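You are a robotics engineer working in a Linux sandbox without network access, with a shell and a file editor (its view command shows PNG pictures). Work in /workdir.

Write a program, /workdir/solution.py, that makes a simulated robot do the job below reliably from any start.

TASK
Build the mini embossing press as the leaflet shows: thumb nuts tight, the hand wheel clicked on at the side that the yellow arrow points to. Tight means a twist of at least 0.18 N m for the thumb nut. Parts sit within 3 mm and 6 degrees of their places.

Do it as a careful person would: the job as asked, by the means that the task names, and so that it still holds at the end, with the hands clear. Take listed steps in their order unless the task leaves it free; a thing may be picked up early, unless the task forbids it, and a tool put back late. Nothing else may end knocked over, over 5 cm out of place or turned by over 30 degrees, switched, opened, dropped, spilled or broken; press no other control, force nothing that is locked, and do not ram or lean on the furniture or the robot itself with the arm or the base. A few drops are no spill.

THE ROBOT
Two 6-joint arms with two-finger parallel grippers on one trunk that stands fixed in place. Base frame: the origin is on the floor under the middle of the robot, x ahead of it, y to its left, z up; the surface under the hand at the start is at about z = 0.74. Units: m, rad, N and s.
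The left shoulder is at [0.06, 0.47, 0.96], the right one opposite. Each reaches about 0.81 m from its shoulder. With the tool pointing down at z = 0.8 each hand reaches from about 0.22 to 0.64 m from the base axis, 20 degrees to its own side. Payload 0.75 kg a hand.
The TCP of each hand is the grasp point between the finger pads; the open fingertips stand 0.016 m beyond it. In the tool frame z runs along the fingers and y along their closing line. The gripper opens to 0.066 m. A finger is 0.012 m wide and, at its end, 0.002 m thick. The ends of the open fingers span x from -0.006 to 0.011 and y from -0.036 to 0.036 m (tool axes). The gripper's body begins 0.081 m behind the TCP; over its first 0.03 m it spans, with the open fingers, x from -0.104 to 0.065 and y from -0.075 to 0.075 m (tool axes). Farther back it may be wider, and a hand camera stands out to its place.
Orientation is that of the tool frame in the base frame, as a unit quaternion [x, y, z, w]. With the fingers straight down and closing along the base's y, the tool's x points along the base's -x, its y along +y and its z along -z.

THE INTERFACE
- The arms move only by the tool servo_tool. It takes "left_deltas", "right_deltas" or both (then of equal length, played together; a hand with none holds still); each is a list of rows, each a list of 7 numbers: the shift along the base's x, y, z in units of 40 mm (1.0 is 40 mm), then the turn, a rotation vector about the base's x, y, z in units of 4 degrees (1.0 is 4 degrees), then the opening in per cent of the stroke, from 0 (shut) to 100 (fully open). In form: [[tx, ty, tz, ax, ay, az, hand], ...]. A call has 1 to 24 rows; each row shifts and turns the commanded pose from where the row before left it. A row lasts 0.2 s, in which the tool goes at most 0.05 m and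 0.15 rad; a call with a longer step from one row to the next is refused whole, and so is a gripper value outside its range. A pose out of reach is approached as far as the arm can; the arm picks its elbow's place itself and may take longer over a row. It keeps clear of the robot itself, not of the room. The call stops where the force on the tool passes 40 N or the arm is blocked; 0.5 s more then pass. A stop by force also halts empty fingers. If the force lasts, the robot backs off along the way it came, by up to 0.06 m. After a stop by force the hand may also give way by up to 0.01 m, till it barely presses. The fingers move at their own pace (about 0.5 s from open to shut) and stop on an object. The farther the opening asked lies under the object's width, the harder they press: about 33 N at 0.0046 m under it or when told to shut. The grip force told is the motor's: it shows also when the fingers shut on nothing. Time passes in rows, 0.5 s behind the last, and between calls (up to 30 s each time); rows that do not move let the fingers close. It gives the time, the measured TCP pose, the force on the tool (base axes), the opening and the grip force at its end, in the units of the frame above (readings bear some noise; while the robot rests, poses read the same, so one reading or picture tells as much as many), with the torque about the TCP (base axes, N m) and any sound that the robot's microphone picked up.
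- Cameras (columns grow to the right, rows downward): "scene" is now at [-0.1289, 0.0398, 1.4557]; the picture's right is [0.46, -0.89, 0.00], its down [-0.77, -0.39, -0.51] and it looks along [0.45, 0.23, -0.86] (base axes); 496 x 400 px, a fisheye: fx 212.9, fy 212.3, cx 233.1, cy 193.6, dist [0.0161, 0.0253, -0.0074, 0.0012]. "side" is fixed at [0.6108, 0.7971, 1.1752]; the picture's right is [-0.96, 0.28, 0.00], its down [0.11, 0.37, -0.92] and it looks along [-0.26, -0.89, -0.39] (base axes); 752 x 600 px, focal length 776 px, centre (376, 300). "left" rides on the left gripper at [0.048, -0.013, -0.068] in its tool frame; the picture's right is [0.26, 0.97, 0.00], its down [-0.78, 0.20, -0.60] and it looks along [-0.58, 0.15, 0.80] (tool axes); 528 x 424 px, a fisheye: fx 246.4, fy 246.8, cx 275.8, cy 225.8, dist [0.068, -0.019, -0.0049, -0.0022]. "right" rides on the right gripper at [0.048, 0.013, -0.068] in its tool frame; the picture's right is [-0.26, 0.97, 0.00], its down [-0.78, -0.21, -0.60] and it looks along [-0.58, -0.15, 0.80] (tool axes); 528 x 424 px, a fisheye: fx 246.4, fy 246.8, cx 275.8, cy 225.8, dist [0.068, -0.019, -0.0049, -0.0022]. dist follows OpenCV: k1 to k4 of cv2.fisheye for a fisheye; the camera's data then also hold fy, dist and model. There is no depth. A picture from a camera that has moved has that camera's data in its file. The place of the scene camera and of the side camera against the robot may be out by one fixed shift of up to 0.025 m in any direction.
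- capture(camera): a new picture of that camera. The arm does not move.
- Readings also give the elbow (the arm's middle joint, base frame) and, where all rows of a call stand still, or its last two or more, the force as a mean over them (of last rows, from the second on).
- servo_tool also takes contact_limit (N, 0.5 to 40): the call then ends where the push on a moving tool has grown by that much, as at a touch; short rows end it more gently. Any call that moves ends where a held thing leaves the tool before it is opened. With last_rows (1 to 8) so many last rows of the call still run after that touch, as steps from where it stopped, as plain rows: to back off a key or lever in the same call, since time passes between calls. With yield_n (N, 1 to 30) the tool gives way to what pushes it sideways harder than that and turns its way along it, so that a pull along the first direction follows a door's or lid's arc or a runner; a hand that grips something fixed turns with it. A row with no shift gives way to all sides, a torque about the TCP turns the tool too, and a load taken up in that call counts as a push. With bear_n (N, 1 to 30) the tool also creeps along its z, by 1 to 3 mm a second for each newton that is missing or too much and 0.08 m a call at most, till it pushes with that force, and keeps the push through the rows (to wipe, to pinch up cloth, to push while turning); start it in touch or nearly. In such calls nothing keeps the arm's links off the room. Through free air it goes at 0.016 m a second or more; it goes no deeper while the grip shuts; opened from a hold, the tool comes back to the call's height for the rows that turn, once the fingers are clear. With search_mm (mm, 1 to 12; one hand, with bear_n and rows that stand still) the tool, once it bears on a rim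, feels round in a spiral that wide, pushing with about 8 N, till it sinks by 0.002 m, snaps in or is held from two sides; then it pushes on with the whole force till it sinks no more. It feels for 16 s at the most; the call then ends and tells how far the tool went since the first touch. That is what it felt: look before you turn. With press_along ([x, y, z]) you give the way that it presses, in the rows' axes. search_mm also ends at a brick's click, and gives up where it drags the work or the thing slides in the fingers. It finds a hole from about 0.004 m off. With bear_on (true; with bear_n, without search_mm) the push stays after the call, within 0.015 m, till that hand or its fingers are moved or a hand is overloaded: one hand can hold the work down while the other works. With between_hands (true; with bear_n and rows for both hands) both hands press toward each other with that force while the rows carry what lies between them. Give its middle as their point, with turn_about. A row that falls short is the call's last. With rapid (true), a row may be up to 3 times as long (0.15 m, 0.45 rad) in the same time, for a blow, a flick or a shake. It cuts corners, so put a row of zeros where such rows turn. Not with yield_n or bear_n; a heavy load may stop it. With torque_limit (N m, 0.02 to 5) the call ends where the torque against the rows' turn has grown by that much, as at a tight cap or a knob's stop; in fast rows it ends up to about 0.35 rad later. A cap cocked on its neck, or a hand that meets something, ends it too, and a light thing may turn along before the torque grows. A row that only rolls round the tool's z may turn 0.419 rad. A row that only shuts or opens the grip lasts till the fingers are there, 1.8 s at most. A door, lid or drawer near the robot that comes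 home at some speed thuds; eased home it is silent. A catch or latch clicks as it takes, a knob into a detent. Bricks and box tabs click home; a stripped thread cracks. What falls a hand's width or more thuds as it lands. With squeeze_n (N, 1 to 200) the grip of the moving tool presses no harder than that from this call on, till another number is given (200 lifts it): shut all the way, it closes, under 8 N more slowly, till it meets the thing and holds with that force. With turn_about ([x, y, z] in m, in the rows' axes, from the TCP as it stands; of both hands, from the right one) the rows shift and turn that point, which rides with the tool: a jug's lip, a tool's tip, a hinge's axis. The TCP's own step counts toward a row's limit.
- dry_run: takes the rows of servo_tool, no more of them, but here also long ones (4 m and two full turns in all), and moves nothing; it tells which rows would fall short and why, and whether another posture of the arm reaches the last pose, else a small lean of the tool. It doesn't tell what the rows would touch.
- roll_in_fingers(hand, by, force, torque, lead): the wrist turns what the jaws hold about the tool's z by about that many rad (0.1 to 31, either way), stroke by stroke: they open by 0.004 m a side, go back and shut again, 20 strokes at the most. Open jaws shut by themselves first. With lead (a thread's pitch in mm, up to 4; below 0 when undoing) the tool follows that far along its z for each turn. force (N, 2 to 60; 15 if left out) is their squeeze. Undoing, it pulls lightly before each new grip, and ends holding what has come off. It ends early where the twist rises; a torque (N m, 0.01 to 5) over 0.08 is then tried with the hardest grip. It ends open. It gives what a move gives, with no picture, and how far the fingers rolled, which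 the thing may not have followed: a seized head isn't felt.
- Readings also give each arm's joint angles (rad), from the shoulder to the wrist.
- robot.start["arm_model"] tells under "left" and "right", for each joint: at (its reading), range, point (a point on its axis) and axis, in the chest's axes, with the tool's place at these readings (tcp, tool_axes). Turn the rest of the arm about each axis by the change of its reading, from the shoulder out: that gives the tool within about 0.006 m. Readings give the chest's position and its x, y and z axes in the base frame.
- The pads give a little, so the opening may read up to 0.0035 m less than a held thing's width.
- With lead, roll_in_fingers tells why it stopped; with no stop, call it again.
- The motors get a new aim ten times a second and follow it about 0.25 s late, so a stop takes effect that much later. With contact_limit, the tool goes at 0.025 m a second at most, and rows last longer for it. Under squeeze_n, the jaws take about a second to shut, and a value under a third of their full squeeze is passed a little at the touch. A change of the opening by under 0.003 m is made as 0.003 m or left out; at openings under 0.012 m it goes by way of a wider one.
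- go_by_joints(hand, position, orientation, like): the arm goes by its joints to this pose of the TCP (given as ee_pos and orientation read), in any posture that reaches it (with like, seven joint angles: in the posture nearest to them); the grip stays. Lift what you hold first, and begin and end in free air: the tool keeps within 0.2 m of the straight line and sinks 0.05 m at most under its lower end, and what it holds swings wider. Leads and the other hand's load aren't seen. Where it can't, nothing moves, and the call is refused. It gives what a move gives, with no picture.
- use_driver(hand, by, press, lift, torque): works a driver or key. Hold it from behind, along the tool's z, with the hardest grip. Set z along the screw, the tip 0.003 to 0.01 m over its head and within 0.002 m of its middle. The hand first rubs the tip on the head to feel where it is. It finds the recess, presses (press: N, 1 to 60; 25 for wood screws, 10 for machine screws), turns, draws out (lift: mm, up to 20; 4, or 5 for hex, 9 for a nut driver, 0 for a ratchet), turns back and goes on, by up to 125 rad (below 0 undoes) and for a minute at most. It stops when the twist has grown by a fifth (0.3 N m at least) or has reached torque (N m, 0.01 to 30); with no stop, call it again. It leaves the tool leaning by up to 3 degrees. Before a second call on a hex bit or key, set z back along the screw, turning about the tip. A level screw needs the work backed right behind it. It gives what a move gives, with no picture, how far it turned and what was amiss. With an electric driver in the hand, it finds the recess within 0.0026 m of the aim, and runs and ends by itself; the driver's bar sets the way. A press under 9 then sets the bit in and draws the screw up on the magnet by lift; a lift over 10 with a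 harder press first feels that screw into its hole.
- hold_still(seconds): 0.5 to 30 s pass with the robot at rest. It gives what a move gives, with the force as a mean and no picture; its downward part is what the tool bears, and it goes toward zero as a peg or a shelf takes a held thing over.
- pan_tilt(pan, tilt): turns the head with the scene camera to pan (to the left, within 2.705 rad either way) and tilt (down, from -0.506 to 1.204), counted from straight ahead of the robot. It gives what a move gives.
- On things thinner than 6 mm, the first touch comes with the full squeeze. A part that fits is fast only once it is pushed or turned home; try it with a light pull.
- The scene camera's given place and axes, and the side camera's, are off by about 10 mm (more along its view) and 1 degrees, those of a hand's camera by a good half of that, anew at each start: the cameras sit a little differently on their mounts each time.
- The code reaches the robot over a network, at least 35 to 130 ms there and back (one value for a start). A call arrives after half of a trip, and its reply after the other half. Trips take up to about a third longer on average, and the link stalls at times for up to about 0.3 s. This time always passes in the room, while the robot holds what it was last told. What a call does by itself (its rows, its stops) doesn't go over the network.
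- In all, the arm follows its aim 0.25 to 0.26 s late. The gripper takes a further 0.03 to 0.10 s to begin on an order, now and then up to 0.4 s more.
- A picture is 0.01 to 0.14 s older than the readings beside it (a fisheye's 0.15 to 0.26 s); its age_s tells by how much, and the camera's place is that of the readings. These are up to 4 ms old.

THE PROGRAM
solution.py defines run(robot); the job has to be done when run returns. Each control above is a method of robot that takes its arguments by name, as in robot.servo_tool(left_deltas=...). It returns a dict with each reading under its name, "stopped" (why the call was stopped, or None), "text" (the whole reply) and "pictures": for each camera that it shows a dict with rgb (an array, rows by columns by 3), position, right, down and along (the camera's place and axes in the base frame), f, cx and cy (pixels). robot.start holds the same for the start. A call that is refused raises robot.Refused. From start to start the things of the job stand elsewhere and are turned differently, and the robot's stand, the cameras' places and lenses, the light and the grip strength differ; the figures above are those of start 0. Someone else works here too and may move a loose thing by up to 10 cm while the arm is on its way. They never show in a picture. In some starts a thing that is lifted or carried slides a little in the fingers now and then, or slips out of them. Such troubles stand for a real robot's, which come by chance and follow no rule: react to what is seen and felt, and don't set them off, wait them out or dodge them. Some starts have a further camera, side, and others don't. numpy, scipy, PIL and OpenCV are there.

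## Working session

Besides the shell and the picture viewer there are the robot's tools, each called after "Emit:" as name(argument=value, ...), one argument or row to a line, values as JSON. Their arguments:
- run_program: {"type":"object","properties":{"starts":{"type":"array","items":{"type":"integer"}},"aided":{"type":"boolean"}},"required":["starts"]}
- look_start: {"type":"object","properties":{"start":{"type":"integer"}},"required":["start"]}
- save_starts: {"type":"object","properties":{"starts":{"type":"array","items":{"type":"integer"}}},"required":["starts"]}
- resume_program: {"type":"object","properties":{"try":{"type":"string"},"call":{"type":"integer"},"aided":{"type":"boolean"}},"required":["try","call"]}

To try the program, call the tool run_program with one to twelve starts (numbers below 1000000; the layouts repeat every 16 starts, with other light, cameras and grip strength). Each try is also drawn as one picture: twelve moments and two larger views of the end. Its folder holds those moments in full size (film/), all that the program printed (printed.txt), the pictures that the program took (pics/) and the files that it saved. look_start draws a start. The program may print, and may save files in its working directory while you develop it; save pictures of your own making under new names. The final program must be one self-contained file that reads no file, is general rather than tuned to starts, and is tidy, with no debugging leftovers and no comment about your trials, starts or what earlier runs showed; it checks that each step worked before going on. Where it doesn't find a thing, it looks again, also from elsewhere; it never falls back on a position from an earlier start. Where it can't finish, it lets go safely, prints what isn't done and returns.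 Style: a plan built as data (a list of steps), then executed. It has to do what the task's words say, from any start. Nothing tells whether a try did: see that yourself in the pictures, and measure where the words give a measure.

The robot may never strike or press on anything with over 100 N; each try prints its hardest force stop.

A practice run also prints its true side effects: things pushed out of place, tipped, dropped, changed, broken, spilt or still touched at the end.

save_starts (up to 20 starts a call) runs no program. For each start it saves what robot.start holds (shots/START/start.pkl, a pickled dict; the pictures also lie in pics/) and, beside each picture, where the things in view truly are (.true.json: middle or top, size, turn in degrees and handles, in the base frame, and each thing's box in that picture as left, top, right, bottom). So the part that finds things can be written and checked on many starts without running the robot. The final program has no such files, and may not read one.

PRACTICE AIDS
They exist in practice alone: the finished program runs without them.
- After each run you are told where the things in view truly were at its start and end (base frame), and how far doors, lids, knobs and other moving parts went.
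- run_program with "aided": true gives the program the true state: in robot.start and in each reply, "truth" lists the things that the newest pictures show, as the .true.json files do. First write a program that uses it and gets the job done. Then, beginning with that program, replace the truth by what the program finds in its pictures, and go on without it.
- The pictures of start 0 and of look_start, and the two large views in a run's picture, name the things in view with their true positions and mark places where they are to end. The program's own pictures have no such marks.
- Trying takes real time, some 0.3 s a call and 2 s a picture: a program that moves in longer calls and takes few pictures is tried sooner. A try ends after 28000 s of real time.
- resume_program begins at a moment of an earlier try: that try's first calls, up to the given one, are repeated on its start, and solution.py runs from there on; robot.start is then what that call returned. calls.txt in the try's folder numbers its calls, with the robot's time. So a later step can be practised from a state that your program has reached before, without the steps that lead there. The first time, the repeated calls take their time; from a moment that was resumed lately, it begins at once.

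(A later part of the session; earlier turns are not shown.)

```bash
cd /workdir; cat t88.py t64.py dev.py harness.py x4.py build.sh ed.py; ls runs
```

```text
# t88.py run label kind x y z yaw lo hi : true pose in the pictures of calls lo..hi
from dev import *
run,label,kind=sys.argv[1],int(sys.argv[2]),sys.argv[3]; x,y,z,yaw=map(float,sys.argv[4:8]); lo,hi=int(sys.argv[8]),int(sys.argv[9])
c=offline(run,label,most=hi+1)
def view(i):
    h=c.hands[HANDS.index(c.log[i][1]['camera'])]; j=i
    while c.log[j][0]=='capture': j-=1
    for g in c.hands: g.read(c.log[j][2])
    v=View(c.log[i][2]['pictures'][h.name],h); v.gap=h.gap; v.beside=[b.solids() for b in c.other(h).bodies()[:3]]; c.mask_fingers(v,MM); v.i=i; return v
V=[view(i) for i in range(lo,hi) if c.log[i][0]=='capture' and c.log[i][1]['camera'] in HANDS]
print([(t.kind,np.round(t.middle()*1000)) for t in c.things if not t.carrier])
known=[t for t in c.besides() if not(t.kind==kind and np.linalg.norm(t.middle()[:2]-[x,y])<.04)]
best=None
for R in rotations_of(kind):
    b=Body(kind,lying(kind,R,np.array([x,y,0]),z),GUESSED); q=confirm(b,V,known)
    if best is None or q>best[0]: best=(q,b)
q,b=best; print('best',q,b.middle()*1000,b.T[:3,:3],plausible(b,known))
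W=clearest(V,b,known,8); S=[Edges(v,b,known) for v in W]
for s in S: s.search(2)
mont([zoom(v,b,S,390,1.5) for v in W],4,'v/a.png',None,[f'{v.i} {match([s]):.2f} '+str(np.round(s.support())) for v,s in zip(W,S)])
G=guesses_at(kind,V,c.low-.06,c.high+.06,known,14)
for g in G: p=g.middle()*1000; print(p,round(confirm(g,V,known),2),g.middle()*1000)
# regression: find all parts again in the survey's pictures
from t63 import *
import dev
for run in sys.argv[1:]:
    n=[s for s in pickle.load(open(f'runs/{run}/states.pkl','rb')) if s[0]==1][0][1]
    c=offline(run,1,None,n); V=views(c,0,n); old=c.things; c.things=[t for t in old if t.kind in('board','base','cradles')]; out=[]
    Q=[]; conf=dev.confirm
    def spy(b,v,k):
        q=conf(b,v,k); Q.append((q,b)); return q
    dev.confirm=spy
    for kind,count in KIT.items():
        beyond=.3*X[:2]*(kind=='leaflet')
        for _ in range(count):
            Q.clear(); f=find(kind,1,V,c.low+beyond,c.high+beyond,c.besides()); c.things+=f
            if not f: out.append(kind+' MISSING %.2f'%max([q for q,b in Q]+[0])); continue
            d=min([np.linalg.norm(o.middle()-f[0].middle()) for o in old if o.kind==kind]+[9]); best=max(q for q,b in Q)
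            hits=[k for k,(q,b) in enumerate(Q[:14]) if q>best-.1 and np.linalg.norm(b.middle()-f[0].middle())<.006]
            out.append(f'{kind[:3]} {best:.2f}/{len(hits)}'+(f' OFF{d*1e3:.0f}' if d>.003 else ''))
    dev.confirm=conf
    print(run[4:],'|'.join(out),flush=True)
# development helpers
import pickle, time, glob, sys, json, os
for f in sorted(glob.glob('/workdir/src/*.py')):
    if os.path.basename(f)[0] in os.environ.get('MODS','abcdefghijklmnop'): exec(compile(open(f).read(),f,'exec'))
np.set_printoptions(precision=2,suppress=True,linewidth=200)
from PIL import Image
def load(run):
    st,log=readlog(run); out=[]; last=st
    for i,(n,a,r) in enumerate(log):
        if 'left_ee_pos' in r: last=r
        for h,p in r.get('pictures',{}).items(): out.append(dict(i=i,name=h,pic=p,read=last,truth=r.get('truth')))
    return st,out
def draw(view,sightings,scale=2,box=None,flip=True):
    im=cv2.resize(view.image.astype(np.uint8),None,fx=scale,fy=scale,interpolation=cv2.INTER_CUBIC)
    def P(u): return tuple(int(round(v)) for v in ((u+0.5)*scale-0.5)*16)
    for s in sightings:
        if s.view is not view or s.body is None or not len(s.k): continue
        e=s.errors()[0]; U=view.project(apply(s.body.T,s.place))
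        for u,f,w,r in zip(U,s.found,s.strength,e):
            ok=abs(r)<1.2 and w>0.3
            cv2.circle(im,P(u),int(16*scale*0.28),(0,255,0) if ok else (255,0,0),-1,cv2.LINE_AA,4)
    if box is not None:
        (x,y),h=box; x,y,h=int(x*scale),int(y*scale),int(h*scale); im=cv2.copyMakeBorder(im,h*2,h*2,h*2,h*2,cv2.BORDER_CONSTANT)[max(y+h,0):y+3*h,max(x+h,0):x+3*h]
    return np.ascontiguousarray(im[::-1,::-1]) if flip else im
def mont(ims,cols,out,size=None,labels=None):
    if size: ims=[cv2.resize(i,(size,int(size*i.shape[0]/i.shape[1])),interpolation=cv2.INTER_AREA) for i in ims]
    h=max(i.shape[0] for i in ims); w=max(i.shape[1] for i in ims); W=np.zeros((h*((len(ims)+cols-1)//cols),w*cols,3),np.uint8)
    for n,i in enumerate(ims):
        i=i.copy()
        if labels: cv2.putText(i,str(labels[n]),(3,14),0,0.45,(255,255,0),1,cv2.LINE_AA)
        W[n//cols*h:n//cols*h+i.shape[0],n%cols*w:n%cols*w+i.shape[1]]=i
    Image.fromarray(W).save(out)
def zoom(view,body,sightings,size=390,margin=1.15):
    U=view.project(apply(body.T,body.shape.hull)); U=U[view.valid[view.cell(U)]]
    if not len(U): return np.zeros((size,size,3),np.uint8)
    c=(U.min(0)+U.max(0))/2; h=max((U.max(0)-U.min(0)).max()/2*margin,20)
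    return cv2.resize(draw(view,sightings,max(2,int(np.ceil(size/2/h))),(c,h)),(size,size),interpolation=cv2.INTER_AREA)
def greymask(v):
    s=cv2.GaussianBlur(v.image,(0,0),1.5)+4
    g=(np.abs(np.log(s[...,0]/s[...,2])-0.08)<0.2)&(np.abs(np.log(s[...,1]/s[...,2]))<0.15)&(s.mean(2)>60)
    return cv2.erode(g.astype(np.uint8),np.ones((5,5)))>0
STARTS=(0,2,3,4,5,6,7,8,11,13,14,15)
def survey(s):
    st,P=load(f'009_start{s}'); H={h:Hand(st,h) for h in HANDS}; V=[]
    for p in P:
        h=H[p['name']]; h.read(p['read']); V.append(View(p['pic'],h)); V[-1].gap=h.gap
    return st,H,V
NAMES={'side frame':'frame','bearing block':'block','feed bed':'bed','rubber roller':'rubber','steel roller':'steel','top bridge':'bridge','thumb nut':'nut','hand wheel':'wheel','grey project board':'board','press base':'base'}
def score(ss):
    a=np.sum([s.support() for s in ss]+[(0,0,0)],0); return a[0]/(a[1]+1e-9),a[0]
def gripper(T,gap,name):
    M=np.diag([1.,-1,1,1]); f=pose(Y*gap/2)
    return [Body('finger',T@f),Body('finger',T@M@f),Body('palm',T if name=='left' else T@M)]
def hide(v,grow=1*MM):
    v.hiders=[b.solids(grow) for b in gripper(v.arm.tool(v.q),v.gap,v.arm.name)[:2]]
def calibrated(s):
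    st,H,V=survey(s); E,B=pickle.load(open(f'/workdir/cal/{s}.pkl','rb'))
    for h,e in zip(H.values(),E): h.error=e
    for v in V: v.T=v.arm.camera(v.q); hide(v)
    return st,H,V,[Body(k,T,sigmas(2*MM,.1)) for k,T in B]
def bestviews(V,b,B,n): return sorted(V,key=lambda v:-Edges(v,b,B).k.size/np.linalg.norm(v.T[:3,3]-b.middle())**2)[:n]

def whiten(H,V,board):
    rng=np.random.default_rng(0); pts=apply(board.T,np.c_[rng.uniform(-.15,.15,1500),rng.uniform(-.32,.32,1500),np.zeros(1500)])
    for h in H.values():
        c=np.concatenate([v.smooth[v.cell(v.project(pts[v.sees(pts)]))] for v in V if v.arm is h]); h.grey=np.median(c,0)
    for v in V: v.sort_colours(v.arm.grey)
def chart(series,title='',w=250,h=170):
    im=np.full((h,w,3),255,np.uint8); al=np.concatenate([np.ravel(s) for s in series]); lo,hi=np.nanmin(al),np.nanmax(al); hi+=1e-9
    y=lambda v:h-8-(v-lo)/(hi-lo)*(h-26)
    if lo<0<hi: cv2.line(im,(0,int(y(0))),(w,int(y(0))),(190,190,190))
    for s,c in zip(series,[(0,0,255),(230,120,0),(0,160,0),(200,0,200),(0,0,0),(0,180,180)]):
        cv2.polylines(im,[np.c_[np.linspace(4,w-4,len(s)),y(np.array(s))].astype(np.int32)],False,c,1,cv2.LINE_AA)
    cv2.putText(im,f'{title} {lo:.1f}..{hi:.1f}',(3,12),0,0.4,(0,0,0),1,cv2.LINE_AA); cv2.rectangle(im,(0,0),(w-1,h-1),(0,0,0)); return im
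exec(open('/workdir/harness.py').read().replace("if __name__!='dev' else None","if 0 else None"))
import resource, pickle, time, traceback, os, io
BEGUN=time.time(); LIMIT=140
class Late(BaseException): pass
class Tap:
    """development only: records calls"""
    def __init__(self,robot,n0=0): self.r=robot; self.start=robot.start; self.Refused=robot.Refused; self.log=[None]*n0; self.t=robot.start.get('t',0); self.f=None
    def __getattr__(self,n):
        def f(**k):
            if time.time()-BEGUN>LIMIT*60: raise Late()
            if not self.f: self.f=open('log.pk','wb'); pickle.dump((self.start,len(self.log)),self.f)
            r=getattr(self.r,n)(**k); self.log.append(None); self.last=r; self.t=r.get('t',self.t)
            pickle.dump((n,k,r if n=='capture' else dict(r,pictures={})),self.f); self.f.flush()
            if r.get('heard'): note('   SOUND',len(self.log),r['heard'])
            if r.get('stopped'): note('   STOPPED',len(self.log),r['stopped'])
            return r
        return f
def readlog(run,most=10**9):
    if os.path.exists(f'/workdir/runs/{run}/log.pkl'): return pickle.load(open(f'/workdir/runs/{run}/log.pkl','rb'))
    f=open(f'/workdir/runs/{run}/log.pk','rb'); st,n=pickle.load(f); log=[None]*n
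    try:
        while len(log)<most: log.append(pickle.load(f))
    except EOFError: pass
    return st,log
NOTES=open('notes.txt','w') if __name__!='dev' else None
def note(*a):
    print(*a,file=NOTES,flush=True)
np.set_printoptions(precision=2,suppress=True,linewidth=200)
def state(cell):
    T=cell.things
    return dict(hands=[{k:v for k,v in vars(h).items() if k not in ('load','hop')} for h in cell.hands],loads=[T.index(h.load) if h.load else None for h in cell.hands],
        things=[(b.kind,b.T,T.index(b.carrier) if b.carrier else None) for b in T],
        extra={k:v for k,v in vars(cell).items() if k in ('low','high')})
def restore(cell,S):
    cell.things=[Body(k,T) for k,T,c in S['things']]
    for b,(k,T,c) in zip(cell.things,S['things']):
        if c is not None: b.ride(cell.things[c])
    for h,d,l in zip(cell.hands,S['hands'],S['loads']): vars(h).update(d); h.load=None if l is None else cell.things[l]
    vars(cell).update(S['extra']); cell.base=cell.known('base')[0]
    for l in cell.lookouts.values(): l.update(cell.base.T[0,3]+0.1)
STATES=[]
def mark(cell,label):
    STATES.append((label,len(cell.robot.log),cell.robot.t,state(cell))); note('MARK',label,len(cell.robot.log),round(cell.robot.t,1),'cpu',round(time.process_time()),time.strftime('%H:%M'),resource.getrusage(0).ru_maxrss//1024); pickle.dump(STATES,open('states.pkl','wb'))
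class Rob:
    t=0; log=[]
def offline(run,label='end',cls=None,most=10**9):
    st,log=readlog(run,most); S=[x for x in pickle.load(open(f'/workdir/runs/{run}/states.pkl','rb')) if x[0]==label][-1]
    r=Rob(); r.start=st
    c=(cls or Builder)(r); restore(c,S[3]); c.log=log; c.n=S[1]; return c
def resumed(robot,run,label,cls=None):
    c=offline(run,label,cls,0); tap=Tap(robot,c.n); tap.start=c.robot.start; c.robot=tap; del c.log; return c
def finish(cell):
    mark(cell,'end')
def which(robot):
    import glob
    if robot.start.get('t',0)<1: return None
    best=(9e9,)
    for f in sorted(glob.glob('/workdir/runs/*/states.pkl'))[::-1]:
        try: S=pickle.load(open(f,'rb'))
        except Exception: continue
        for label,n,t,s in S:
            if label=='end' or label>=100 or abs(t-robot.start['t'])>5: continue
            d=sum(np.linalg.norm(h['told'][:3,3]-robot.start[h['name']+'_ee_pos']) for h in s['hands'])
            if d<best[0]-1e-6: best=(d,f.split('/')[-2],label)
    note('RESUME',best); return best[1:]
def FORCE(cell,step):
    if step.place[1]<0 and not hasattr(cell,'forced') and int(cell.robot.start['right_ee_pos'][0]*1e4)%2: cell.forced=1; note('FORCED'); return True
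    return False
def run(robot):
    RESUME=which(robot)
    cell=resumed(robot,*RESUME) if RESUME else Builder(Tap(robot)); n=0
    try:
        for n,step in enumerate(PLAN):
            if RESUME and n<RESUME[1]: continue
            if n: mark(cell,n)
            cell.perform(step)
        print('all done')
    except (Exception,Late) as e: print(n,repr(e)[:70]); note(traceback.format_exc())
    finish(cell)
#!/bin/bash
# usage: build.sh extra.py
cd /workdir; cat src/*.py harness.py $1 > solution.py; python -m py_compile solution.py && wc -l solution.py
def sub(f,a,b,n=1):
    f='/workdir/src/'+f; s=open(f).read(); assert s.count(a)>=1,(f,a); open(f,'w').write(s.replace(a,b) if n==0 else s.replace(a,b,n))
def cut(f,a,b,new):
    """replace from the start of a up to (not including) b"""
    f='/workdir/src/'+f; s=open(f).read(); i=s.index(a); j=s.index(b,i+1) if b else len(s); open(f,'w').write(s[:i]+new+s[j:])
002_start7
003_start0
004_start10
005_start10
006_start10
007_start10
008_start10
008_start11
008_start3
008_start5
009_start0
009_start11
009_start13
009_start14
009_start15
009_start2
009_start3
009_start4
009_start5
009_start6
009_start7
009_start8
010_start0
010_start11
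010_start15
010_start2
011_start0
011_start11
011_start15
012_start11
012_start3
013_start0
013_start11
013_start15
014_start0
014_start11
014_start7
014_start8
015_start0
015_start11
015_start13
015_start15
015_start8
016_start0
016_start11
016_start15
016_start6
017_start11
018_start11
019_start11
020_start11
021_start32
021_start33
021_start34
021_start35
021_start36
021_start37
021_start38
021_start39
021_start40
021_start42
021_start45
021_start47
022_start40
023_start48
023_start49
023_start50
023_start51
023_start53
023_start54
023_start57
023_start58
023_start59
023_start60
023_start62
023_start63
024_start64
024_start65
024_start68
024_start69
024_start70
024_start71
024_start72
024_start73
024_start75
024_start76
024_start77
024_start79
025_start81
025_start82
025_start83
025_start84
025_start86
025_start87
025_start88
025_start89
025_start90
025_start91
025_start92
025_start94
```

```bash
cd /workdir; cat src/i_grips.py src/j_handle.py
```

```text
# ---------------------------------------------------------------- ways to hold the parts

PAD_MIDDLE = 3.5 * MM


def turns(axis, count, flip=None):
    """Poses turned evenly about an axis, and each of them also turned over about `flip`."""
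    poses = [pose(R=R) for R in about(axis, np.arange(count) * 2 * np.pi / count)]
    return np.array(poses + [T @ pose(R=about(flip, np.pi)) for T in poses if flip is not None])


class Grips:
    """The ways to pinch one kind of part. Each site gives the point between the pads, the axis
    along which they close, the width there, how far beyond the TCP that point is held (all in mm)
    and a cost. The fingers may come from all round that axis."""

    def __init__(self, symmetries, *sites, middle=PAD_MIDDLE):
        self.symmetries = symmetries
        rows = []
        for centre, across, width, depth, cost in sites:
            first = X if across is Z else Z
            for side, turn in itertools.product(SIDES, np.arange(0, 360, 6) * DEG):
                ahead = rot(across * turn) @ first
                R = np.c_[cross(side * across, ahead), side * across, ahead]
                rows.append((pose(np.array(centre) * MM - R @ [middle, 0, depth * MM], R), width * MM, cost))
        self.tools, self.widths, self.costs = (np.array(column) for column in zip(*rows))

    def nearest(self, T, like):
        """Of the poses in which the part looks as it does at T, the one nearest to `like`."""
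        twins = T @ self.symmetries
        return twins[np.einsum("sij,ij->s", twins[:, :3, :3], like[:3, :3]).argmax()]


GRIPS = dict(
    base=Grips(turns(2, 2), ((49, 0, 10), X, 40, 9, 0), ((65, 0, 10), Y, 8, 9, 1.5)),
    frame=Grips(turns(2, 2), ((19, 0, 62), Y, 18.2, 8, 0), ((21, 0, 69), Y, 18.2, 10, 0.1),
                ((21.7, 0, 73), X, 30.5, 11, 0.8), *(((21.7, y, 45), X, 30.5, 11, 0.8) for y in (-2, 2))),
    bed=Grips(turns(2, 2), ((0, 0, 25), Y, 52, 8, 0), ((12, 0, 26), Y, 52, 9, 0.1), ((20, 0, 28), Y, 52, 10, 0.2),
              ((0, 0, 28), X, 58, 10, 0.3), ((0, 10, 29), X, 58, 10, 0.4), ((0, 17, 29), X, 58, 10, 0.5),
              ((0, 0, 18), Z, 35.7, 8, 0.3)),
    block=Grips(turns(2, 2, 1), ((0, 0, 2), Y, 23.9, 10, 0), ((0, 0, 0), Y, 23.9, 11, 0.05),
                ((0, 0, 0), Z, 24.5, 11, 0.1), ((0, 10.5, 2), X, 20.6, 10, 0.4)),
    rubber=Grips(turns(1, 36, 2), *(((0, y, 0), X, 32, 11, cost) for y, cost in ((0, 0), (12, 0.15), (22, 0.4)))),
    steel=Grips(turns(1, 36), ((0, -1, 0), X, 32, 10.5, 0)),
    bridge=Grips(turns(2, 2), ((0, 0, 20), X, 13.2, 10, 0), ((0, 0, 21), Y, 29.8, 10, 0.1)),
    nut=Grips(turns(2, 18), ((0, 0, 0), X, 25.6, 12, 0), middle=2.5 * MM),
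    ball=Grips(turns(2, 36), ((0, 0, 1), X, 32, 13, 0), ((0, 0, 3), X, 32, 15, 0.5)),
    wheel=Grips(turns(1, 24), ((0, -18, 0), X, 53.4, 9, 0), ((0, -18, 18), Y, 19.9, 9, 0.2)),
)
RESTS = dict(POSTURES, frame=POSTURES["frame"][:2], bed=POSTURES["bed"][:2], bridge=POSTURES["bridge"][:1],
             wheel=POSTURES["wheel"][1:])
ROLLERS = ("rubber", "steel")
PLAYS = np.array([8, 5.5, 3.5]) * MM
BACK_OFF = 45 * MM
REST_LIFT = 25 * MM * Z
HOP_COST = 0.8
GRIPPER_CORNERS = np.array([(-1, 0, 16), (9.5, 0, 16), (-114, 0, -95), (62, 0, -72)]) * MM


class Spot:
    """One pose of a part, where it comes from or goes to by `lift`, with the cost of every way to
    hold it there: by hand, symmetry and grip. Clearances are checked only when a way is wanted.
    With `twist` the fingers come askew by that angle, and turn the part on the table as they close.
    With `anyhow` they take it like a ball, whichever of its edges they meet.
    Ways like those that have ended in a mishap cost more."""

    def __init__(self, cell, part, T, lift=REST_LIFT, twist=0, anyhow=False):
        self.cell, self.part, self.T, self.lift, self.anyhow = cell, part, T, lift, anyhow
        self.grips = GRIPS["ball" if anyhow else part.kind]
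        stance = pose(T[:3, 3]) if anyhow else nudged(T, np.r_[0 * Z, twist * Z])
        self.tools = stance @ self.grips.symmetries[:, None] @ self.grips.tools
        self.cost = np.full((2,) + self.tools.shape[:2], np.inf)
        self.openings, self.world = {}, None
        lowest = (self.tools[..., 2, :3] @ GRIPPER_CORNERS.T).min(-1) + self.tools[..., 2, 3] \
            - np.abs(self.tools[..., 2, 1]) * self.grips.widths / 2
        above = (self.tools[..., 2, 2] < -0.2) & (lowest > min(BOARD_TOP, apply(T, part.shape.hull)[:, 2].min()) + MM)
        tools = self.tools[above]
        lifted = tools + pose(lift) - np.eye(4)
        for cost, hand in zip(self.cost, cell.hands):
            comfort = np.minimum(hand.comfort(hand.solve(tools)), hand.comfort(hand.solve(lifted)))
            strain = np.exp(-np.maximum(comfort, 0) / 0.12) + 0.3 * np.arccos(-tools[:, 2, 2].clip(-1, 1)) ** 2
            cost[above] = np.where(comfort > 0.03, strain, np.inf)
        self.charge(self.grips.costs / 2 + 2 * abs(twist) + sum(
            (np.abs(self.tools - tool)[..., :3, :] < [0.4, 0.4, 0.4, 0.02]).all((-1, -2)) for tool in cell.mishaps))

    def charge(self, extra):
        """Add to the cost of each way."""
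        self.cost += extra
        self.least = self.cost.min(1)
        return self

    def room(self, hand, tool, width):
        """The clearance of the gripper as it comes and goes, and the opening that gives most of it.
        From a part that lies on the table, it gives the press a wide berth."""
        if self.world is None:
            others = [body for body in [self.cell.furniture] + self.cell.things
                      if body is not self.part and not (body.kind == "cradles" and self.part.kind in ROLLERS)]
            press = self.cell.base.riders if self.lift is REST_LIFT else ()
            self.world = Bulk(others, press), Bulk(others + [Body(self.part.kind, self.T)], press)

        def along(world, opening, way):
            gripper, gap = hand.bulk(opening), PLAYS[0]
            for share in (0, 0.15, 0.35, 0.6, 1):
                gap = gap if gap <= 0 else min(gap, world.clearance(gripper, shifted(tool, way * share), gap))
            return gap

        best, widest = 0, None
        carrying = along(self.world[0], width, self.lift)
        for play in PLAYS:
            opening = min(width + 2 * play, OPEN)
            gap = best < min(play, carrying) and along(self.world[1], opening, -tool[:3, 2] * BACK_OFF)
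            if gap > best:
                best, widest = gap, opening
        return min(best, carrying), widest

    def way(self, h, g):
        """The cheapest way with this hand and grip that has room, if any has."""
        while True:
            way = h, self.cost[h, :, g].argmin(), g
            if np.isinf(self.cost[way]) or way in self.openings:
                return way
            gap, self.openings[way] = self.room(self.cell.hands[h], self.tools[way[1:]], self.grips.widths[g])
            self.cost[way] += (2.5 * MM / max(gap, 1.2 * MM)) ** 2 - 0.1 - min(gap / MM - 1.2, 0) if gap > 0 else np.inf
            self.least[h, g] = self.cost[h, :, g].min()
            if np.isfinite(self.cost[way]):
                return way


class Hop:
    """One hand takes a part at one spot and puts it down at another. `take` and `leave`
    are the tool's poses in the part's frame there, which differ by a symmetry at most."""

    def __init__(self, source, target, h, g):
        self.source, self.target = source, target
        self.hand, self.width = source.cell.hands[h], source.grips.widths[g]
        ways = [(spot, spot.way(h, g)) for spot in (source, target)]
        self.cost = sum(spot.cost[way] for spot, way in ways)
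        self.take, self.leave = (inv(spot.T) @ spot.tools[way[1:]] for spot, way in ways)
        self.take_opening, self.leave_opening = (spot.openings.get(way) for spot, way in ways)


def cheapest_chain(stages, budget):
    """Cheap hops through one spot of each stage, and their cost; none if that exceeds the budget."""
    best, patience = None, 30
    for _ in range(1500):
        tables = [np.array([spot.least.ravel() for spot in stage]) for stage in stages]
        holding = [tables[0]]
        for table in tables[1:-1]:
            holding.append(table + (table + holding[-1].min(0)).min(1, keepdims=True) + HOP_COST)
        total = tables[-1] + holding[-1].min(0)
        if not patience or total.min() > budget - 0.02:
            break
        chain, to = [], total.min(1).argmin()
        for n in range(len(stages) - 2, -1, -1):
            since, way = np.unravel_index((holding[n] + tables[n + 1][to]).argmin(), holding[n].shape)
            chain.insert(0, Hop(stages[n][since], stages[n + 1][to], *divmod(way, tables[0].shape[1] // 2)))
            to = since
        cost = sum(hop.cost + HOP_COST for hop in chain) - HOP_COST
        if cost < budget:
            best, budget = chain, cost
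        patience -= cost < budget + 1.5
    return best, budget


def free_places(cell, part, kept_free=()):
    """Places on the board where the part can be set down to be taken afresh."""
    board, = cell.known("board")
    reach = np.linalg.norm((part.shape.hull - part.shape.middle)[:, :2], axis=1).max()
    places = apply(board.T, ground([-0.15 + reach, -0.32 + reach], [0.15 - reach, 0.32 - reach], 0)[::2, ::2].reshape(-1, 3))
    others = [thing for thing in [*cell.things, *kept_free] if thing not in (board, part)]
    free = cKDTree(np.concatenate([thing.hull() for thing in others])[:, :2]).query(places[:, :2])[0] - reach
    for thing in others:
        free[thing.solids().contain(places + 5 * MM * Z)] = 0
    far = np.max([np.linalg.norm(places - hand.shoulder, axis=1) for hand in cell.hands], 0)
    merit, chosen = np.where(free > (28 if kept_free else 12) * MM, np.minimum(free, 0.04) - 0.15 * far, -np.inf), []
    while len(chosen) < (12 if reach < 0.02 else 7) and np.isfinite(merit.max()):
        chosen.append(places[merit.argmax()])
        merit[np.linalg.norm(places - chosen[-1], axis=1) < 0.07] = -np.inf
    return chosen


def resting_spots(cell, part, kept_free=()):
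    return [Spot(cell, part, lying(part.kind, R, place))
            for place in free_places(cell, part, kept_free) for R in rotations_of(part.kind, RESTS)]


def lift_for(cell, part):
    """How a part comes free: from within the press it must rise above the studs."""
    points = apply(inv(cell.base.T), part.hull())
    if (np.abs(points.mean(0)[:2]) < PLATE).all():
        return Z * max(STUD_TOP * MM - points[:, 2].min(), REST_LIFT[2])
    return REST_LIFT


def plan_hops(cell, targets):
    """How best to bring a part to one of these spots: straight there, or by way of one or two rests.
    A block that no good grip reaches is first brought nearer anyhow."""
    best, cost = None, 14.0
    ends, rests = {}, {}
    for spot in targets:
        ends.setdefault(spot.part, []).append(spot)
    for stops, part in itertools.product(range(3), ends):
        if cost > stops * (HOP_COST + 0.4) + 0.6:
            if stops and part not in rests:
                rests[part] = resting_spots(cell, part)
            if not stops or rests[part]:
                twists = np.arange(-24, 25, 12) * DEG if part.kind == "bridge" else [0]
                sources = [Spot(cell, part, part.T, lift_for(cell, part), twist) for twist in twists]
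                chain, cost = cheapest_chain([sources] + [rests.get(part)] * stops + [ends[part]], cost)
                best = chain or best
    for part in ends:
        if part.kind == "block" and cost > 4 and np.linalg.norm(part.T[:2, 3] - cell.known("board")[0].T[:2, 3], np.inf) > 0.14:
            nearer = [Spot(cell, part, lying("block", part.T[:3, :3], place), anyhow=True) for place in free_places(cell, part)]
            chain, extra = cheapest_chain([[Spot(cell, part, part.T, anyhow=True)], nearer], cost - 2.5)
            best, cost = chain or best, extra + 2.5
    return best, cost
# ---------------------------------------------------------------- taking and setting down

HOVER = 14 * MM
ROUGH = np.r_[1.3 * MM, 1.3 * MM, 1.3 * MM, 1.5 * DEG, 1.5 * DEG, 1.5 * DEG]


def ring(size):
    """No nudge at all, then level nudges all round of this size and of twice this size."""
    return [np.zeros(6)] + [np.r_[about(2, turn) @ X * radius, 0 * Z] for radius in (size, 2 * size) for turn in range(6)]


class Handler(Survey):
    """Takes parts up and sets them down."""

    def miss(self, hand, goal, point):
        """The shift at a point, and the turn, that would take the tool to the goal."""
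        motion = goal @ inv(hand.T)
        return np.r_[apply(motion, point) - point, rotvec(motion[:3, :3])]

    def bring(self, hand, goal, point=None, tolerance=ROUGH, tries=3):
        """Move the tool straight to a pose near by, and trim it by the readings."""
        point = goal[:3, 3] if point is None else point
        if (np.abs(self.miss(hand, goal, point)) > 3 * ROUGH).any():
            self.slide(hand, goal)
        for _ in range(tries):
            miss = self.miss(hand, goal, point)
            note("   trim", miss[:3] / MM, miss[3:] / DEG)
            if (np.abs(miss) <= tolerance).all():
                break
            step = hand.trim(miss, point - hand.T[:3, 3], tolerance)
            self.follow(hand, [hand.want + step * share for share in eased(1)], 2)

    def lean(self, hand, goal, speed, still=2):
        """Lead the tool straight to a pose that it may not get to, keeping count of the strain."""
        self.lead(hand, hand.line(hand.tool(hand.want), goal, speed), still)

    def locate(self, views, thing, nudges):
        """Fit a thing to new pictures, starting afresh from each nudge in turn until it matches them well.
        Returns that match."""
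        before, best, least = thing.T, thing.T, SEEN
        for nudge in nudges:
            thing.put(nudged(before, nudge))
            quality = match(fit(views, [thing] + thing.riders, [thing], (14, 9, 5, 3, 2), self.things))
            if quality > least:
                best, least = thing.T, quality
            if quality > CLEARLY_SEEN:
                break
        note("  locate", thing.kind, round(least, 2), round(quality, 2), between(before, best)[:3] / MM, between(before, best)[3:] / DEG, nudge.any())
        thing.put(best)
        if least == SEEN:
            raise Trouble("the " + thing.kind + " is not where it should be")
        return least

    def locate_resting(self, views, thing, doubt):
        thing.loosen([doubt, doubt, 2 * MM], np.array([0.7, 0.7, 4]) * MM / thing.shape.reach)
        self.review(thing, views, self.locate(views, thing, ring(1.5 * doubt)))

    def check_load(self, hand):
        """See how the part lies between the fingers."""
        part, anyhow = hand.load, hand.hop.source.anyhow
        if abs(hand.gap - hand.hop.width + 1.5 * MM) > (13 if anyhow else 5) * MM:
            raise Trouble("the " + part.kind + " is not properly in the hand")
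        if anyhow:
            return
        view = self.snap(hand)
        hand.loosen_load(3 * MM, 6 * DEG)
        slips = [pose(X * x + Z * z, about(1, turn * DEG)) for turn in (0, 10, -10, 22, -22)
                 for x, z in np.array([(0, 0), (0, 5), (5, 0), (-5, 0)]) * MM]
        self.locate([view], part, [between(part.T, hand.T @ slip @ hand.grasp) for slip in slips])
        hand.grasp = inv(hand.T) @ part.T

    def pinch(self, hop):
        """Close the fingers on a part, correcting the way to it by pictures."""
        hand, part = hop.hand, hop.source.part
        self.park(self.other(hand))
        hand.opening = hop.take_opening
        self.travel(hand, hand.solve(backed(part.T @ hop.take, BACK_OFF)))
        planned = part.T
        for back, doubt in ((32 * MM, 4 * MM), (0, 1.5 * MM)):
            self.locate_resting([self.snap(hand)], part, doubt)
            if np.greater(apart(planned, part.T), (8 * MM, 10 * DEG)).any():
                raise Trouble("the " + part.kind + " has been moved")
            self.bring(hand, backed(part.T @ hop.take, back))
        self.set_fingers(hand, 0)
        note("  gap", round(hand.gap / MM, 1), round(hop.width / MM, 1))
        hand.want = hand.q

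    def take(self, hop):
        hand = hop.hand
        self.mishaps.append(hop.source.T @ hop.take)
        self.pinch(hop)
        hand.load, hand.hop, hand.way_out = hop.source.part, hop, None
        hand.grasp = hand.meant = inv(hop.leave)
        self.slide(hand, shifted(hand.T, hop.source.lift + 8 * MM * Z))
        self.check_load(hand)
        self.mishaps.pop()

    def let_go(self, hand, opening):
        """Take the strain off the arm, open the fingers and draw them back."""
        hand.load = None
        self.relax(hand, opening)
        hand.want = hand.q
        self.slide(hand, backed(hand.T, BACK_OFF))

    def set_down(self, hop):
        hand, part, spot = hop.hand, hop.source.part, hop.target
        self.travel(hand, hand.solve(shifted(spot.T, spot.lift) @ inv(hand.grasp)))
        self.check_load(hand)
        self.bring(hand, shifted(spot.T, 4 * MM * Z) @ inv(hand.grasp))
        self.lean(hand, shifted(spot.T, -2 * MM * Z) @ inv(hand.grasp), 3 * MM)
        self.let_go(hand, hop.leave_opening)
        if spot.anyhow:
            self.things.remove(part)
            return self.take_stock()
        part.T = spot.T
        self.locate_resting([self.snap(hand)], part, 4 * MM)

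    def carry_back(self, hand):
        """Take a held part back to where it came from, unless it sticks in the press."""
        if hand.way_out is not None:
            inside = hand.T
            self.lean(hand, shifted(inside, hand.way_out * (hand.way_out @ (hand.clear_at - inside[:3, 3]))), 4 * MM)
            if hand.way_out @ (hand.clear_at - hand.T[:3, 3]) > HOVER - 2 * MM:
                return self.lean(hand, inside, 4 * MM)
        origin = hand.hop.source.T @ hand.hop.take
        self.travel(hand, hand.solve(shifted(origin, hand.hop.source.lift)))
        self.slide(hand, shifted(origin, 3 * MM * Z), 4 * MM)

    def put_back(self, hand):
        """Free a hand after a mishap, and get it clear of the things about it."""
        self.play({hand: hand.easing()}, 0)
        part, gripping = hand.load, hand.gap > max(hand.opening + 2 * MM, 5 * MM)
        if part and gripping:
            with contextlib.suppress(Trouble):
                self.carry_back(hand)
            return self.let_go(hand, hand.hop.take_opening)
        if part:
            part.T = hand.hop.source.T
        if part or self.obstacles().clearance(Bulk(hand.bodies()[:3]), np.eye(4), ROOM) < ROOM:
            self.let_go(hand, min(hand.gap + 12 * MM, OPEN) if gripping else hand.opening)
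```

```bash
cd /workdir; cat src/k_fit.py src/m_plan.py; cat t63.py
```

```text
# ---------------------------------------------------------------- fitting parts into the press

SKIM = 2.5 * MM
SETTLED, SEATED = 1.1 * MM, 4 * MM


class Fitter(Handler):
    """Lines a held part up with its seat, with both hand cameras, and slides it home."""

    def seat(self, step, height=0.0):
        """The pose of a step's part, this far out from its seat."""
        return self.base.T @ pose(np.array(step.place) * MM + step.out * height)

    def outward(self, step):
        return self.base.T[:3, :3] @ step.out

    def tool_for(self, hand, step, height):
        grasp = hand.grasp
        if step.action == "screw_on":
            grasp = pose(grasp[:3, 3], turn_to(grasp[:3, 2], -Z) @ grasp[:3, :3])
        return self.seat(step, height) @ inv(grasp)

    def offset(self, part, step):
        """How far a part is from its seat: shift and turn, in the press's axes."""
        return between(inv(self.base.T) @ self.seat(step), inv(self.base.T) @ part.T)

    def height(self, part, step):
        return self.offset(part, step)[:3] @ step.out

    def on_guides(self, step):
        """The part that is on its way into a step's seat already, if there is one, taken the right way round."""
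        for part in self.loose(step.kind):
            T = GRIPS[part.kind].nearest(part.T, self.seat(step))
            shift, turn = np.split(self.offset(Body(part.kind, T), step), 2)
            if np.linalg.norm(cross(shift, step.out)) < 4 * MM and -4 * MM < shift @ step.out < (step.travel + 2) * MM \
                    and np.linalg.norm(turn) < 0.3:
                part.T = T
                return part
        return None

    def post_observer(self, hand, part, tools):
        """Bring the other hand's camera to where it sees a part, clear of this hand at these tool poses."""
        other, lookouts = self.other(hand), self.lookouts[self.other(hand)]
        swept = Bulk([body for T in tools for body in hand.gripper(T, OPEN)]
                     + [Body("forearm", hand.forearm(q)) for q in map(hand.solve, tools) if np.isfinite(q).all()])
        hiders = Solids.joined([body.solids() for body in hand.gripper(tools[0], hand.gap) + self.base.riders])
        sights = unit(part.middle() - lookouts.cameras[:, :3, 3])
        across = np.linalg.norm(cross(sights, unit(part.middle() - (tools[0] @ hand.eye())[:3, 3])), axis=1)
        press_in_view = np.clip(0.3 + lookouts.sight(self.base.T[:3, 3])[1] / 0.3, 0, 1)
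        for k in lookouts.ranked(part, hiders, across * press_in_view):
            q = lookouts.q[k]
            arm = Bulk(other.gripper(other.tool(q), OPEN) + [Body("forearm", other.forearm(q))])
            if swept.clearance(arm, np.eye(4), 0.03) >= 0.03:
                other.opening = OPEN
                path = self.route(other, q)
                if path:
                    self.follow(other, path, 2)
                    note("  observer", round(across[k], 2))
                    return other
        self.park(other)
        return None

    def measure(self, hand, part, observer, reaches=(6, 4, 3, 2)):
        """Fit the press and a part to the hands' pictures, as the working hand has them.
        If they match badly, the press may have been pushed: start afresh from places round about."""
        views = [self.snap(arm) for arm in (hand, observer) if arm]
        views[-1].info = sigmas(2 * MM, 0.5 * DEG)
        press = [self.base] + [rider for rider in self.base.riders if rider is not part]
        free, outcomes = [self.base, part] + views[1:], []
        before = [thing.T for thing in free]
        for nudge in ring(4 * MM):
            self.base.put(nudged(before[0], nudge))
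            self.base.loosen(2 * MM, 0.7 * DEG)
            part.T = nudged(before[1], nudge * (not hand.load))
            if hand.load:
                hand.loosen_load(1.5 * MM, 2 * DEG)
            else:
                part.loosen(1.5 * MM, 2 * DEG)
            for view in views[1:]:
                view.T = before[2]
            sightings = fit(views, press + [part], free, reaches, self.things)
            matches = match([seen for seen in sightings if seen.body is not part]), match(sightings, part)
            outcomes.append((min(matches), self.base.T, part.T))
            if min(matches) > SURE:
                break
        quality, *poses = max(outcomes, key=lambda outcome: outcome[0])
        for thing, T in zip(free, poses):
            thing.put(T)
        note("  measure", len(outcomes), round(quality, 2), np.array(matches), between(before[1], part.T)[:3] / MM, between(before[1], part.T)[3:] / DEG, between(before[0], self.base.T)[:3] / MM)
        if hand.load:
            hand.grasp = inv(hand.T) @ part.T
        if quality < SEEN:
            raise Trouble("the " + part.kind + " is not where it should be on the press")

    def astray(self, part, step):
        """By what share of the play the part's leading points would miss their guides."""
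        tips = np.array(step.tips) * MM
        miss = apply(inv(self.seat(step)) @ part.T, tips) - tips
        return np.linalg.norm(miss - np.outer(miss @ step.out, step.out), axis=1).max() / (step.play * MM)

    def swoops(self, hand, goal, lift):
        """Swoop down to a pose again and again, each time making up for the last miss. Yields their number."""
        for attempt in range(8):
            self.lead(hand, hand.swoop(shifted(goal, lift), goal), 2)
            strain, hand.want = hand.want - hand.q, hand.q
            yield attempt
            if attempt > 1 and apart(hand.T, goal)[0] > 10 * MM:
                raise Trouble("the arm is held back")
            hand.want = hand.q + np.clip(strain, -0.02, 0.02) * (0.35 if attempt else 0)

    def line_up(self, hand, step, aside):
        """Come to just over the mouth, so that by the readings the part will go in."""
        skim = step.travel * MM + SKIM
        for attempt in self.swoops(hand, shifted(self.tool_for(hand, step, skim), aside), self.outward(step) * 9 * MM):
            miss = self.astray(Body(step.kind, shifted(hand.load.T, -aside)), step)
            note("   swoop", round(miss, 2), self.offset(hand.load, step)[:3] / MM, self.offset(hand.load, step)[3:] / DEG)
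            if miss < 0.55 + 0.1 * attempt and abs(self.height(hand.load, step) - skim) < 2 * MM:
                break

    def advance(self, hand, step, height, speed):
        """Lead the part to this height over its seat. Tells how far it has stayed short of that."""
        self.lean(hand, self.tool_for(hand, step, height), speed)
        note("  advance", round(height / MM, 1), self.offset(hand.load, step)[:3] / MM, self.offset(hand.load, step)[3:] / DEG)
        return self.height(hand.load, step) - height

    def dip(self, hand, step, height):
        """Go straight on towards this height, with a light push."""
        out = self.outward(step)
        path = hand.line(hand.tool(hand.want), shifted(hand.tool(hand.want), out * (height - self.height(hand.load, step))), 2.5 * MM)
        self.lead(hand, path + hand.ramp(path[-1], path[-1] + hand.give(path[-1], -2 * out)), 2)
        note("   dip", self.offset(hand.load, step)[:3] / MM, self.offset(hand.load, step)[3:] / DEG)

    def wiggle(self, hand, step, height, size):
        """Bear on the part towards this height and work it to and fro, all round."""
        goal, out = self.tool_for(hand, step, height), self.outward(step)
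        petals = [rot(out * turn) @ self.base.T[:3, 0] * size * np.sin(3 * turn) for turn in np.linspace(0, np.pi, 19)]
        self.lead(hand, hand.line(hand.tool(hand.want), goal, 4 * MM) + [hand.solve(shifted(goal, v)) for v in petals], 2)
        note("   wiggle", self.offset(hand.load, step)[:3] / MM, self.offset(hand.load, step)[3:] / DEG)

    def work_down(self, hand, step, observer, end, tries):
        """Lead a part along its guides, wiggling it where it catches. Tells whether it has got there."""
        catches = 0
        while self.height(hand.load, step) > end + 3 * MM:
            start = self.height(hand.load, step)
            stride = 6 * MM if start > (step.travel - step.ledge - 4) * MM else 14 * MM
            if self.advance(hand, step, max(start - stride, end), 4 * MM) > 3 * MM:
                caught = self.height(hand.load, step)
                self.wiggle(hand, step, max(caught - 6 * MM, end - 2 * MM), (3 + catches % 3) * MM)
                if self.height(hand.load, step) > max(caught - 2.5 * MM, end + 3 * MM):
                    catches += 1
                    self.advance(hand, step, caught + 2 * MM, 4 * MM)
                    self.measure(hand, hand.load, observer)
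                    if catches == tries:
                        return False
        return True

    def enter(self, hand, step, observer):
        """Peck at the mouth, each time a little elsewhere, until the part is on its guides; then lead it in."""
        mouth, out = step.travel * MM, self.outward(step)
        for attempt in range(14):
            aside = rot(out * 2.4 * attempt) @ self.base.T[:3, 0] * step.play * MM * 0.5 * np.sqrt(attempt)
            self.line_up(hand, step, aside)
            self.dip(hand, step, mouth - 3.5 * MM)
            if self.height(hand.load, step) < mouth - 2 * MM:
                self.measure(hand, hand.load, observer)
                note("  entered", attempt, self.offset(hand.load, step)[:3] / MM, self.offset(hand.load, step)[3:] / DEG)
                if self.height(hand.load, step) < mouth - 2 * MM and self.work_down(hand, step, observer, step.drop * MM, 6):
                    return
            self.advance(hand, step, mouth + 6 * MM, 4 * MM)
            self.measure(hand, hand.load, observer)
        raise Trouble("the " + step.kind + " does not go in")

    def hover(self, hand, step, watched=True):
        """Bring the held part before its seat, and measure it there. Returns the hand that looks on, if any."""
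        part, mouth = hand.load, step.travel * MM
        self.travel(hand, hand.solve(self.tool_for(hand, step, mouth + HOVER)))
        hand.way_out, hand.clear_at = self.outward(step), hand.T[:3, 3]
        self.check_load(hand)
        tools = [self.tool_for(hand, step, height) for height in (mouth + HOVER, 0)]
        tools.append(backed(tools[-1], BACK_OFF))
        observer = self.post_observer(hand, Body(step.kind, self.seat(step, mouth)), tools) if watched else None
        self.measure(hand, part, observer, (12, 8, 5, 3, 2))
        self.bring(hand, self.tool_for(hand, step, mouth + 7 * MM), tries=1)
        self.measure(hand, part, observer)
        return observer

    def check_seat(self, hand, part, step, observer):
        """See that a part which has been let go sits where it belongs."""
        part.T = self.seat(step)
        self.measure(hand, part, observer, (10, 6, 4, 3, 2))
        note("  seated", self.offset(part, step)[:3] / MM, self.offset(part, step)[3:] / DEG)
        if np.linalg.norm(self.offset(part, step)[:3]) > SEATED:
            raise Trouble("the " + part.kind + " is not seated")

    def mount(self, part, step):
        """From now on, count a part as belonging to the press."""
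        part.T = self.seat(step)
        part.ride(self.base)

    def settle(self, hop, step, observer):
        """A block may land on the rubber roller's collar: let it go, and shove it off with one finger."""
        hand, part = hop.hand, hop.source.part
        hand.load = None
        self.relax(hand, hop.leave_opening)
        for again, depth in enumerate(np.array([2, 3, 3.5]) * MM):
            goal, way = self.tool_for(hand, step, step.drop * MM), self.base.T[:3, :3] @ step.shove
            if again:
                self.bring(hand, goal)
            for shift in (-depth * Z, way * ((hop.leave_opening - hop.width) / 2 + 7 * MM) - depth * Z, 0 * Z):
                self.lean(hand, shifted(goal, shift), 3 * MM)
                note("   shove", between(goal, hand.T)[:3] @ self.base.T[:3, :3] / MM)
            self.let_go(hand, hop.leave_opening)
            self.check_seat(hand, part, step, observer)
            if self.height(part, step) < SETTLED and not FORCE(self, step):
                break

    def slide_home(self, hop, step):
        hand, part = hop.hand, hop.source.part
        observer = self.hover(hand, step)
        self.enter(hand, step, observer)
        goal = self.tool_for(hand, step, step.drop * MM)
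        for stroke in step.strokes:
            self.lean(hand, shifted(goal, self.base.T[:3, :3] @ stroke * MM), 3 * MM, 0)
            note("   stroke", self.offset(hand.load, step)[:3] / MM, self.offset(hand.load, step)[3:] / DEG)
        if step.shove:
            self.settle(hop, step, observer)
        else:
            self.let_go(hand, hop.leave_opening)
            self.check_seat(hand, part, step, observer)
        self.mount(part, step)
# ---------------------------------------------------------------- the plan

# A step names what to do and with which part. The rest is in mm and in the press's frame:
#   place    the part's seat                      travel   the length of its way in
#   drop     where it may be let go, over that    tips     its leading points
#   play     the room that those have             ledge    how far behind the mouth a second one lies
#   strokes  moves that settle it while held      shove    the way in which an open finger then settles it
#   out      the way in which it would come out
Step = collections.namedtuple("Step", "action kind place travel drop tips play ledge strokes shove out",
                              defaults=[None] * 5 + [0, (), (), Z])
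FRAME_TIPS, ROLLER_TIPS = [(-27, 0, 0), (27, 0, 0)], [(0, -38, 0), (0, 38, 0)]
BLOCK_TIPS, BED_TIPS = [(0, -10, -10), (0, 10, -10)], [(-16, 0, 0), (16, 0, 0)]

PLAN = [
    Step("survey", "kit"),
    Step("draw_near", "base"),
    *(Step("slide_home", "frame", (0, y, 0), 95.3, 0, FRAME_TIPS, 1.1, 7.5) for y in (-48, 48)),
    Step("slide_home", "rubber", (0, 0, 20), 63.5, 2, ROLLER_TIPS, 1.2),
    *(Step("slide_home", "bed", (x, 0, 0), 16, 8, BED_TIPS, 1.1) for x in (49, -49)),
    *(Step("slide_home", "block", (0, y, 38.2), 52, 8, BLOCK_TIPS, 0.7, 4, shove=(0, y / 48, 0)) for y in (-48, 48)),
    Step("slide_home", "steel", (0, 0, 56.4), 27.1, 0, ROLLER_TIPS, 1.2, 0, [(0, y, -3) for y in (-7, 7, 0)]),
    Step("slide_home", "bridge", (0, 0, 78), 17.3, 0, [(x, y, 0) for x, y in STUDS], 1.1, 7.5, [(0, 0, -3)]),
    *(Step("screw_on", "nut", (x, y, 95.5), 7.3, 7.3, [(0, 0, -7.5)], 1.3) for x, y in STUDS),
    *(Step("tighten", "nut", (*STUDS[k], 95.5)) for k in (0, 3, 1, 2)),
    Step("click_on", "wheel", (0, -63, 57), 13.2, 6, [(0, 0, 0)], 1.0, out=-Y),
    Step("withdraw", "hands"),
]
TRIES = 5


class Builder(Mechanic):

    def targets(self, step):
        lift = self.outward(step) * ((step.travel - step.drop) * MM + HOVER)
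        spots = [Spot(self, part, self.seat(step, step.drop * MM), lift) for part in self.loose(step.kind)]
        return [self.upright(spot) for spot in spots] if step.kind == "nut" else spots

    def attempt(self, step):
        if step.travel is None:
            return getattr(self, step.action)(step)
        part = self.on_guides(step)
        if part and step.action == "screw_on":
            return self.seat_nut(self.reach_nut(part), part, step)
        if part and self.height(part, step) < 3 * MM:
            return self.mount(part, step)
        for _ in range(5):
            hops, cost = plan_hops(self, self.targets(step))
            note("STEP", step.kind, step.place, [hop.hand.name + str(round(angle(hop.target.T[:3, :3] @ hop.leave[:3, 2], -Z) / DEG)) for hop in hops or []], round(cost, 2), round(self.robot.t), len(self.robot.log))
            if not hops:
                break
            self.take(hops[0])
            if hops[0].target.lift is not REST_LIFT:
                return getattr(self, step.action)(hops[0], step)
            self.set_down(hops[0])
        raise Trouble("no way to bring the " + step.kind + " to its place")

    def free_hands(self):
        for hand in self.hands:
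                self.put_back(hand)

    def perform(self, step):
        """Do one step. After a mishap, free the hands, look over the table and try again."""
        for tries in range(TRIES):
            try:
                if tries and step.action != "survey":
                    self.take_stock([(step.kind, pose(np.array(step.place) * MM))] if step.travel else [])
                return self.attempt(step)
            except Exception as trouble:
                note("TROUBLE", trouble, len(self.robot.log), traceback.format_exc().replace("\n", " ").split("in attempt")[-1][-600:])
                last = trouble
                self.free_hands()
        raise last

    def withdraw(self, step):
        """Take both hands well clear of the press."""
        for hand in self.hands:
            hand.opening = OPEN
            self.park(hand)
# t63.py run label lo hi kind : guesses and their quality
from dev import *
def views(c,lo,hi):
    V=[]
    for i in range(lo,hi):
        k,a,r=c.log[i]
        if k!='capture':
            for g in c.hands: g.read(r)
        elif a['camera'] in HANDS:
            h=c.hands[HANDS.index(a['camera'])]; v=View(r['pictures'][h.name],h); v.gap=h.gap; v.beside=[b.solids() for b in c.other(h).bodies()[:3]]; c.mask_fingers(v,MM); v.i=i; V.append(v)
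    return V
if __name__=='__main__':
    run=sys.argv[1]; label,lo,hi=map(int,sys.argv[2:5]); kind=sys.argv[5]
    c=offline(run,label,None,hi); V=views(c,lo,hi); print(len(V),[(b.kind,np.round(b.T[:3,3],3).tolist()) for b in c.things if b.kind in ('leaflet',kind)])
    known=[b for b in c.besides() if b.kind!=kind or b.carrier]; R=[]
    for g in guesses_at(kind,V,c.low-.06,c.high+.06,known,14):
        T=g.T; q=confirm(g,V,known); R.append((q,g)); print(np.round(T[:3,3],3),np.round(rotvec(T[:3,:3])/DEG),'->',np.round(g.T[:3,3],3),np.round(rotvec(g.T[:3,:3])/DEG),round(q,2))
    q,g=max(R,key=lambda r:r[0]); W=clearest(V,g,known,4); S=fit(W,[g],[g],(2,),known)
    mont([zoom(v,g,S) for v in W],4,'v/a.png',None,[f'{v.i} {match([s for s in S if s.view is v]):.2f}' for v in W])
```

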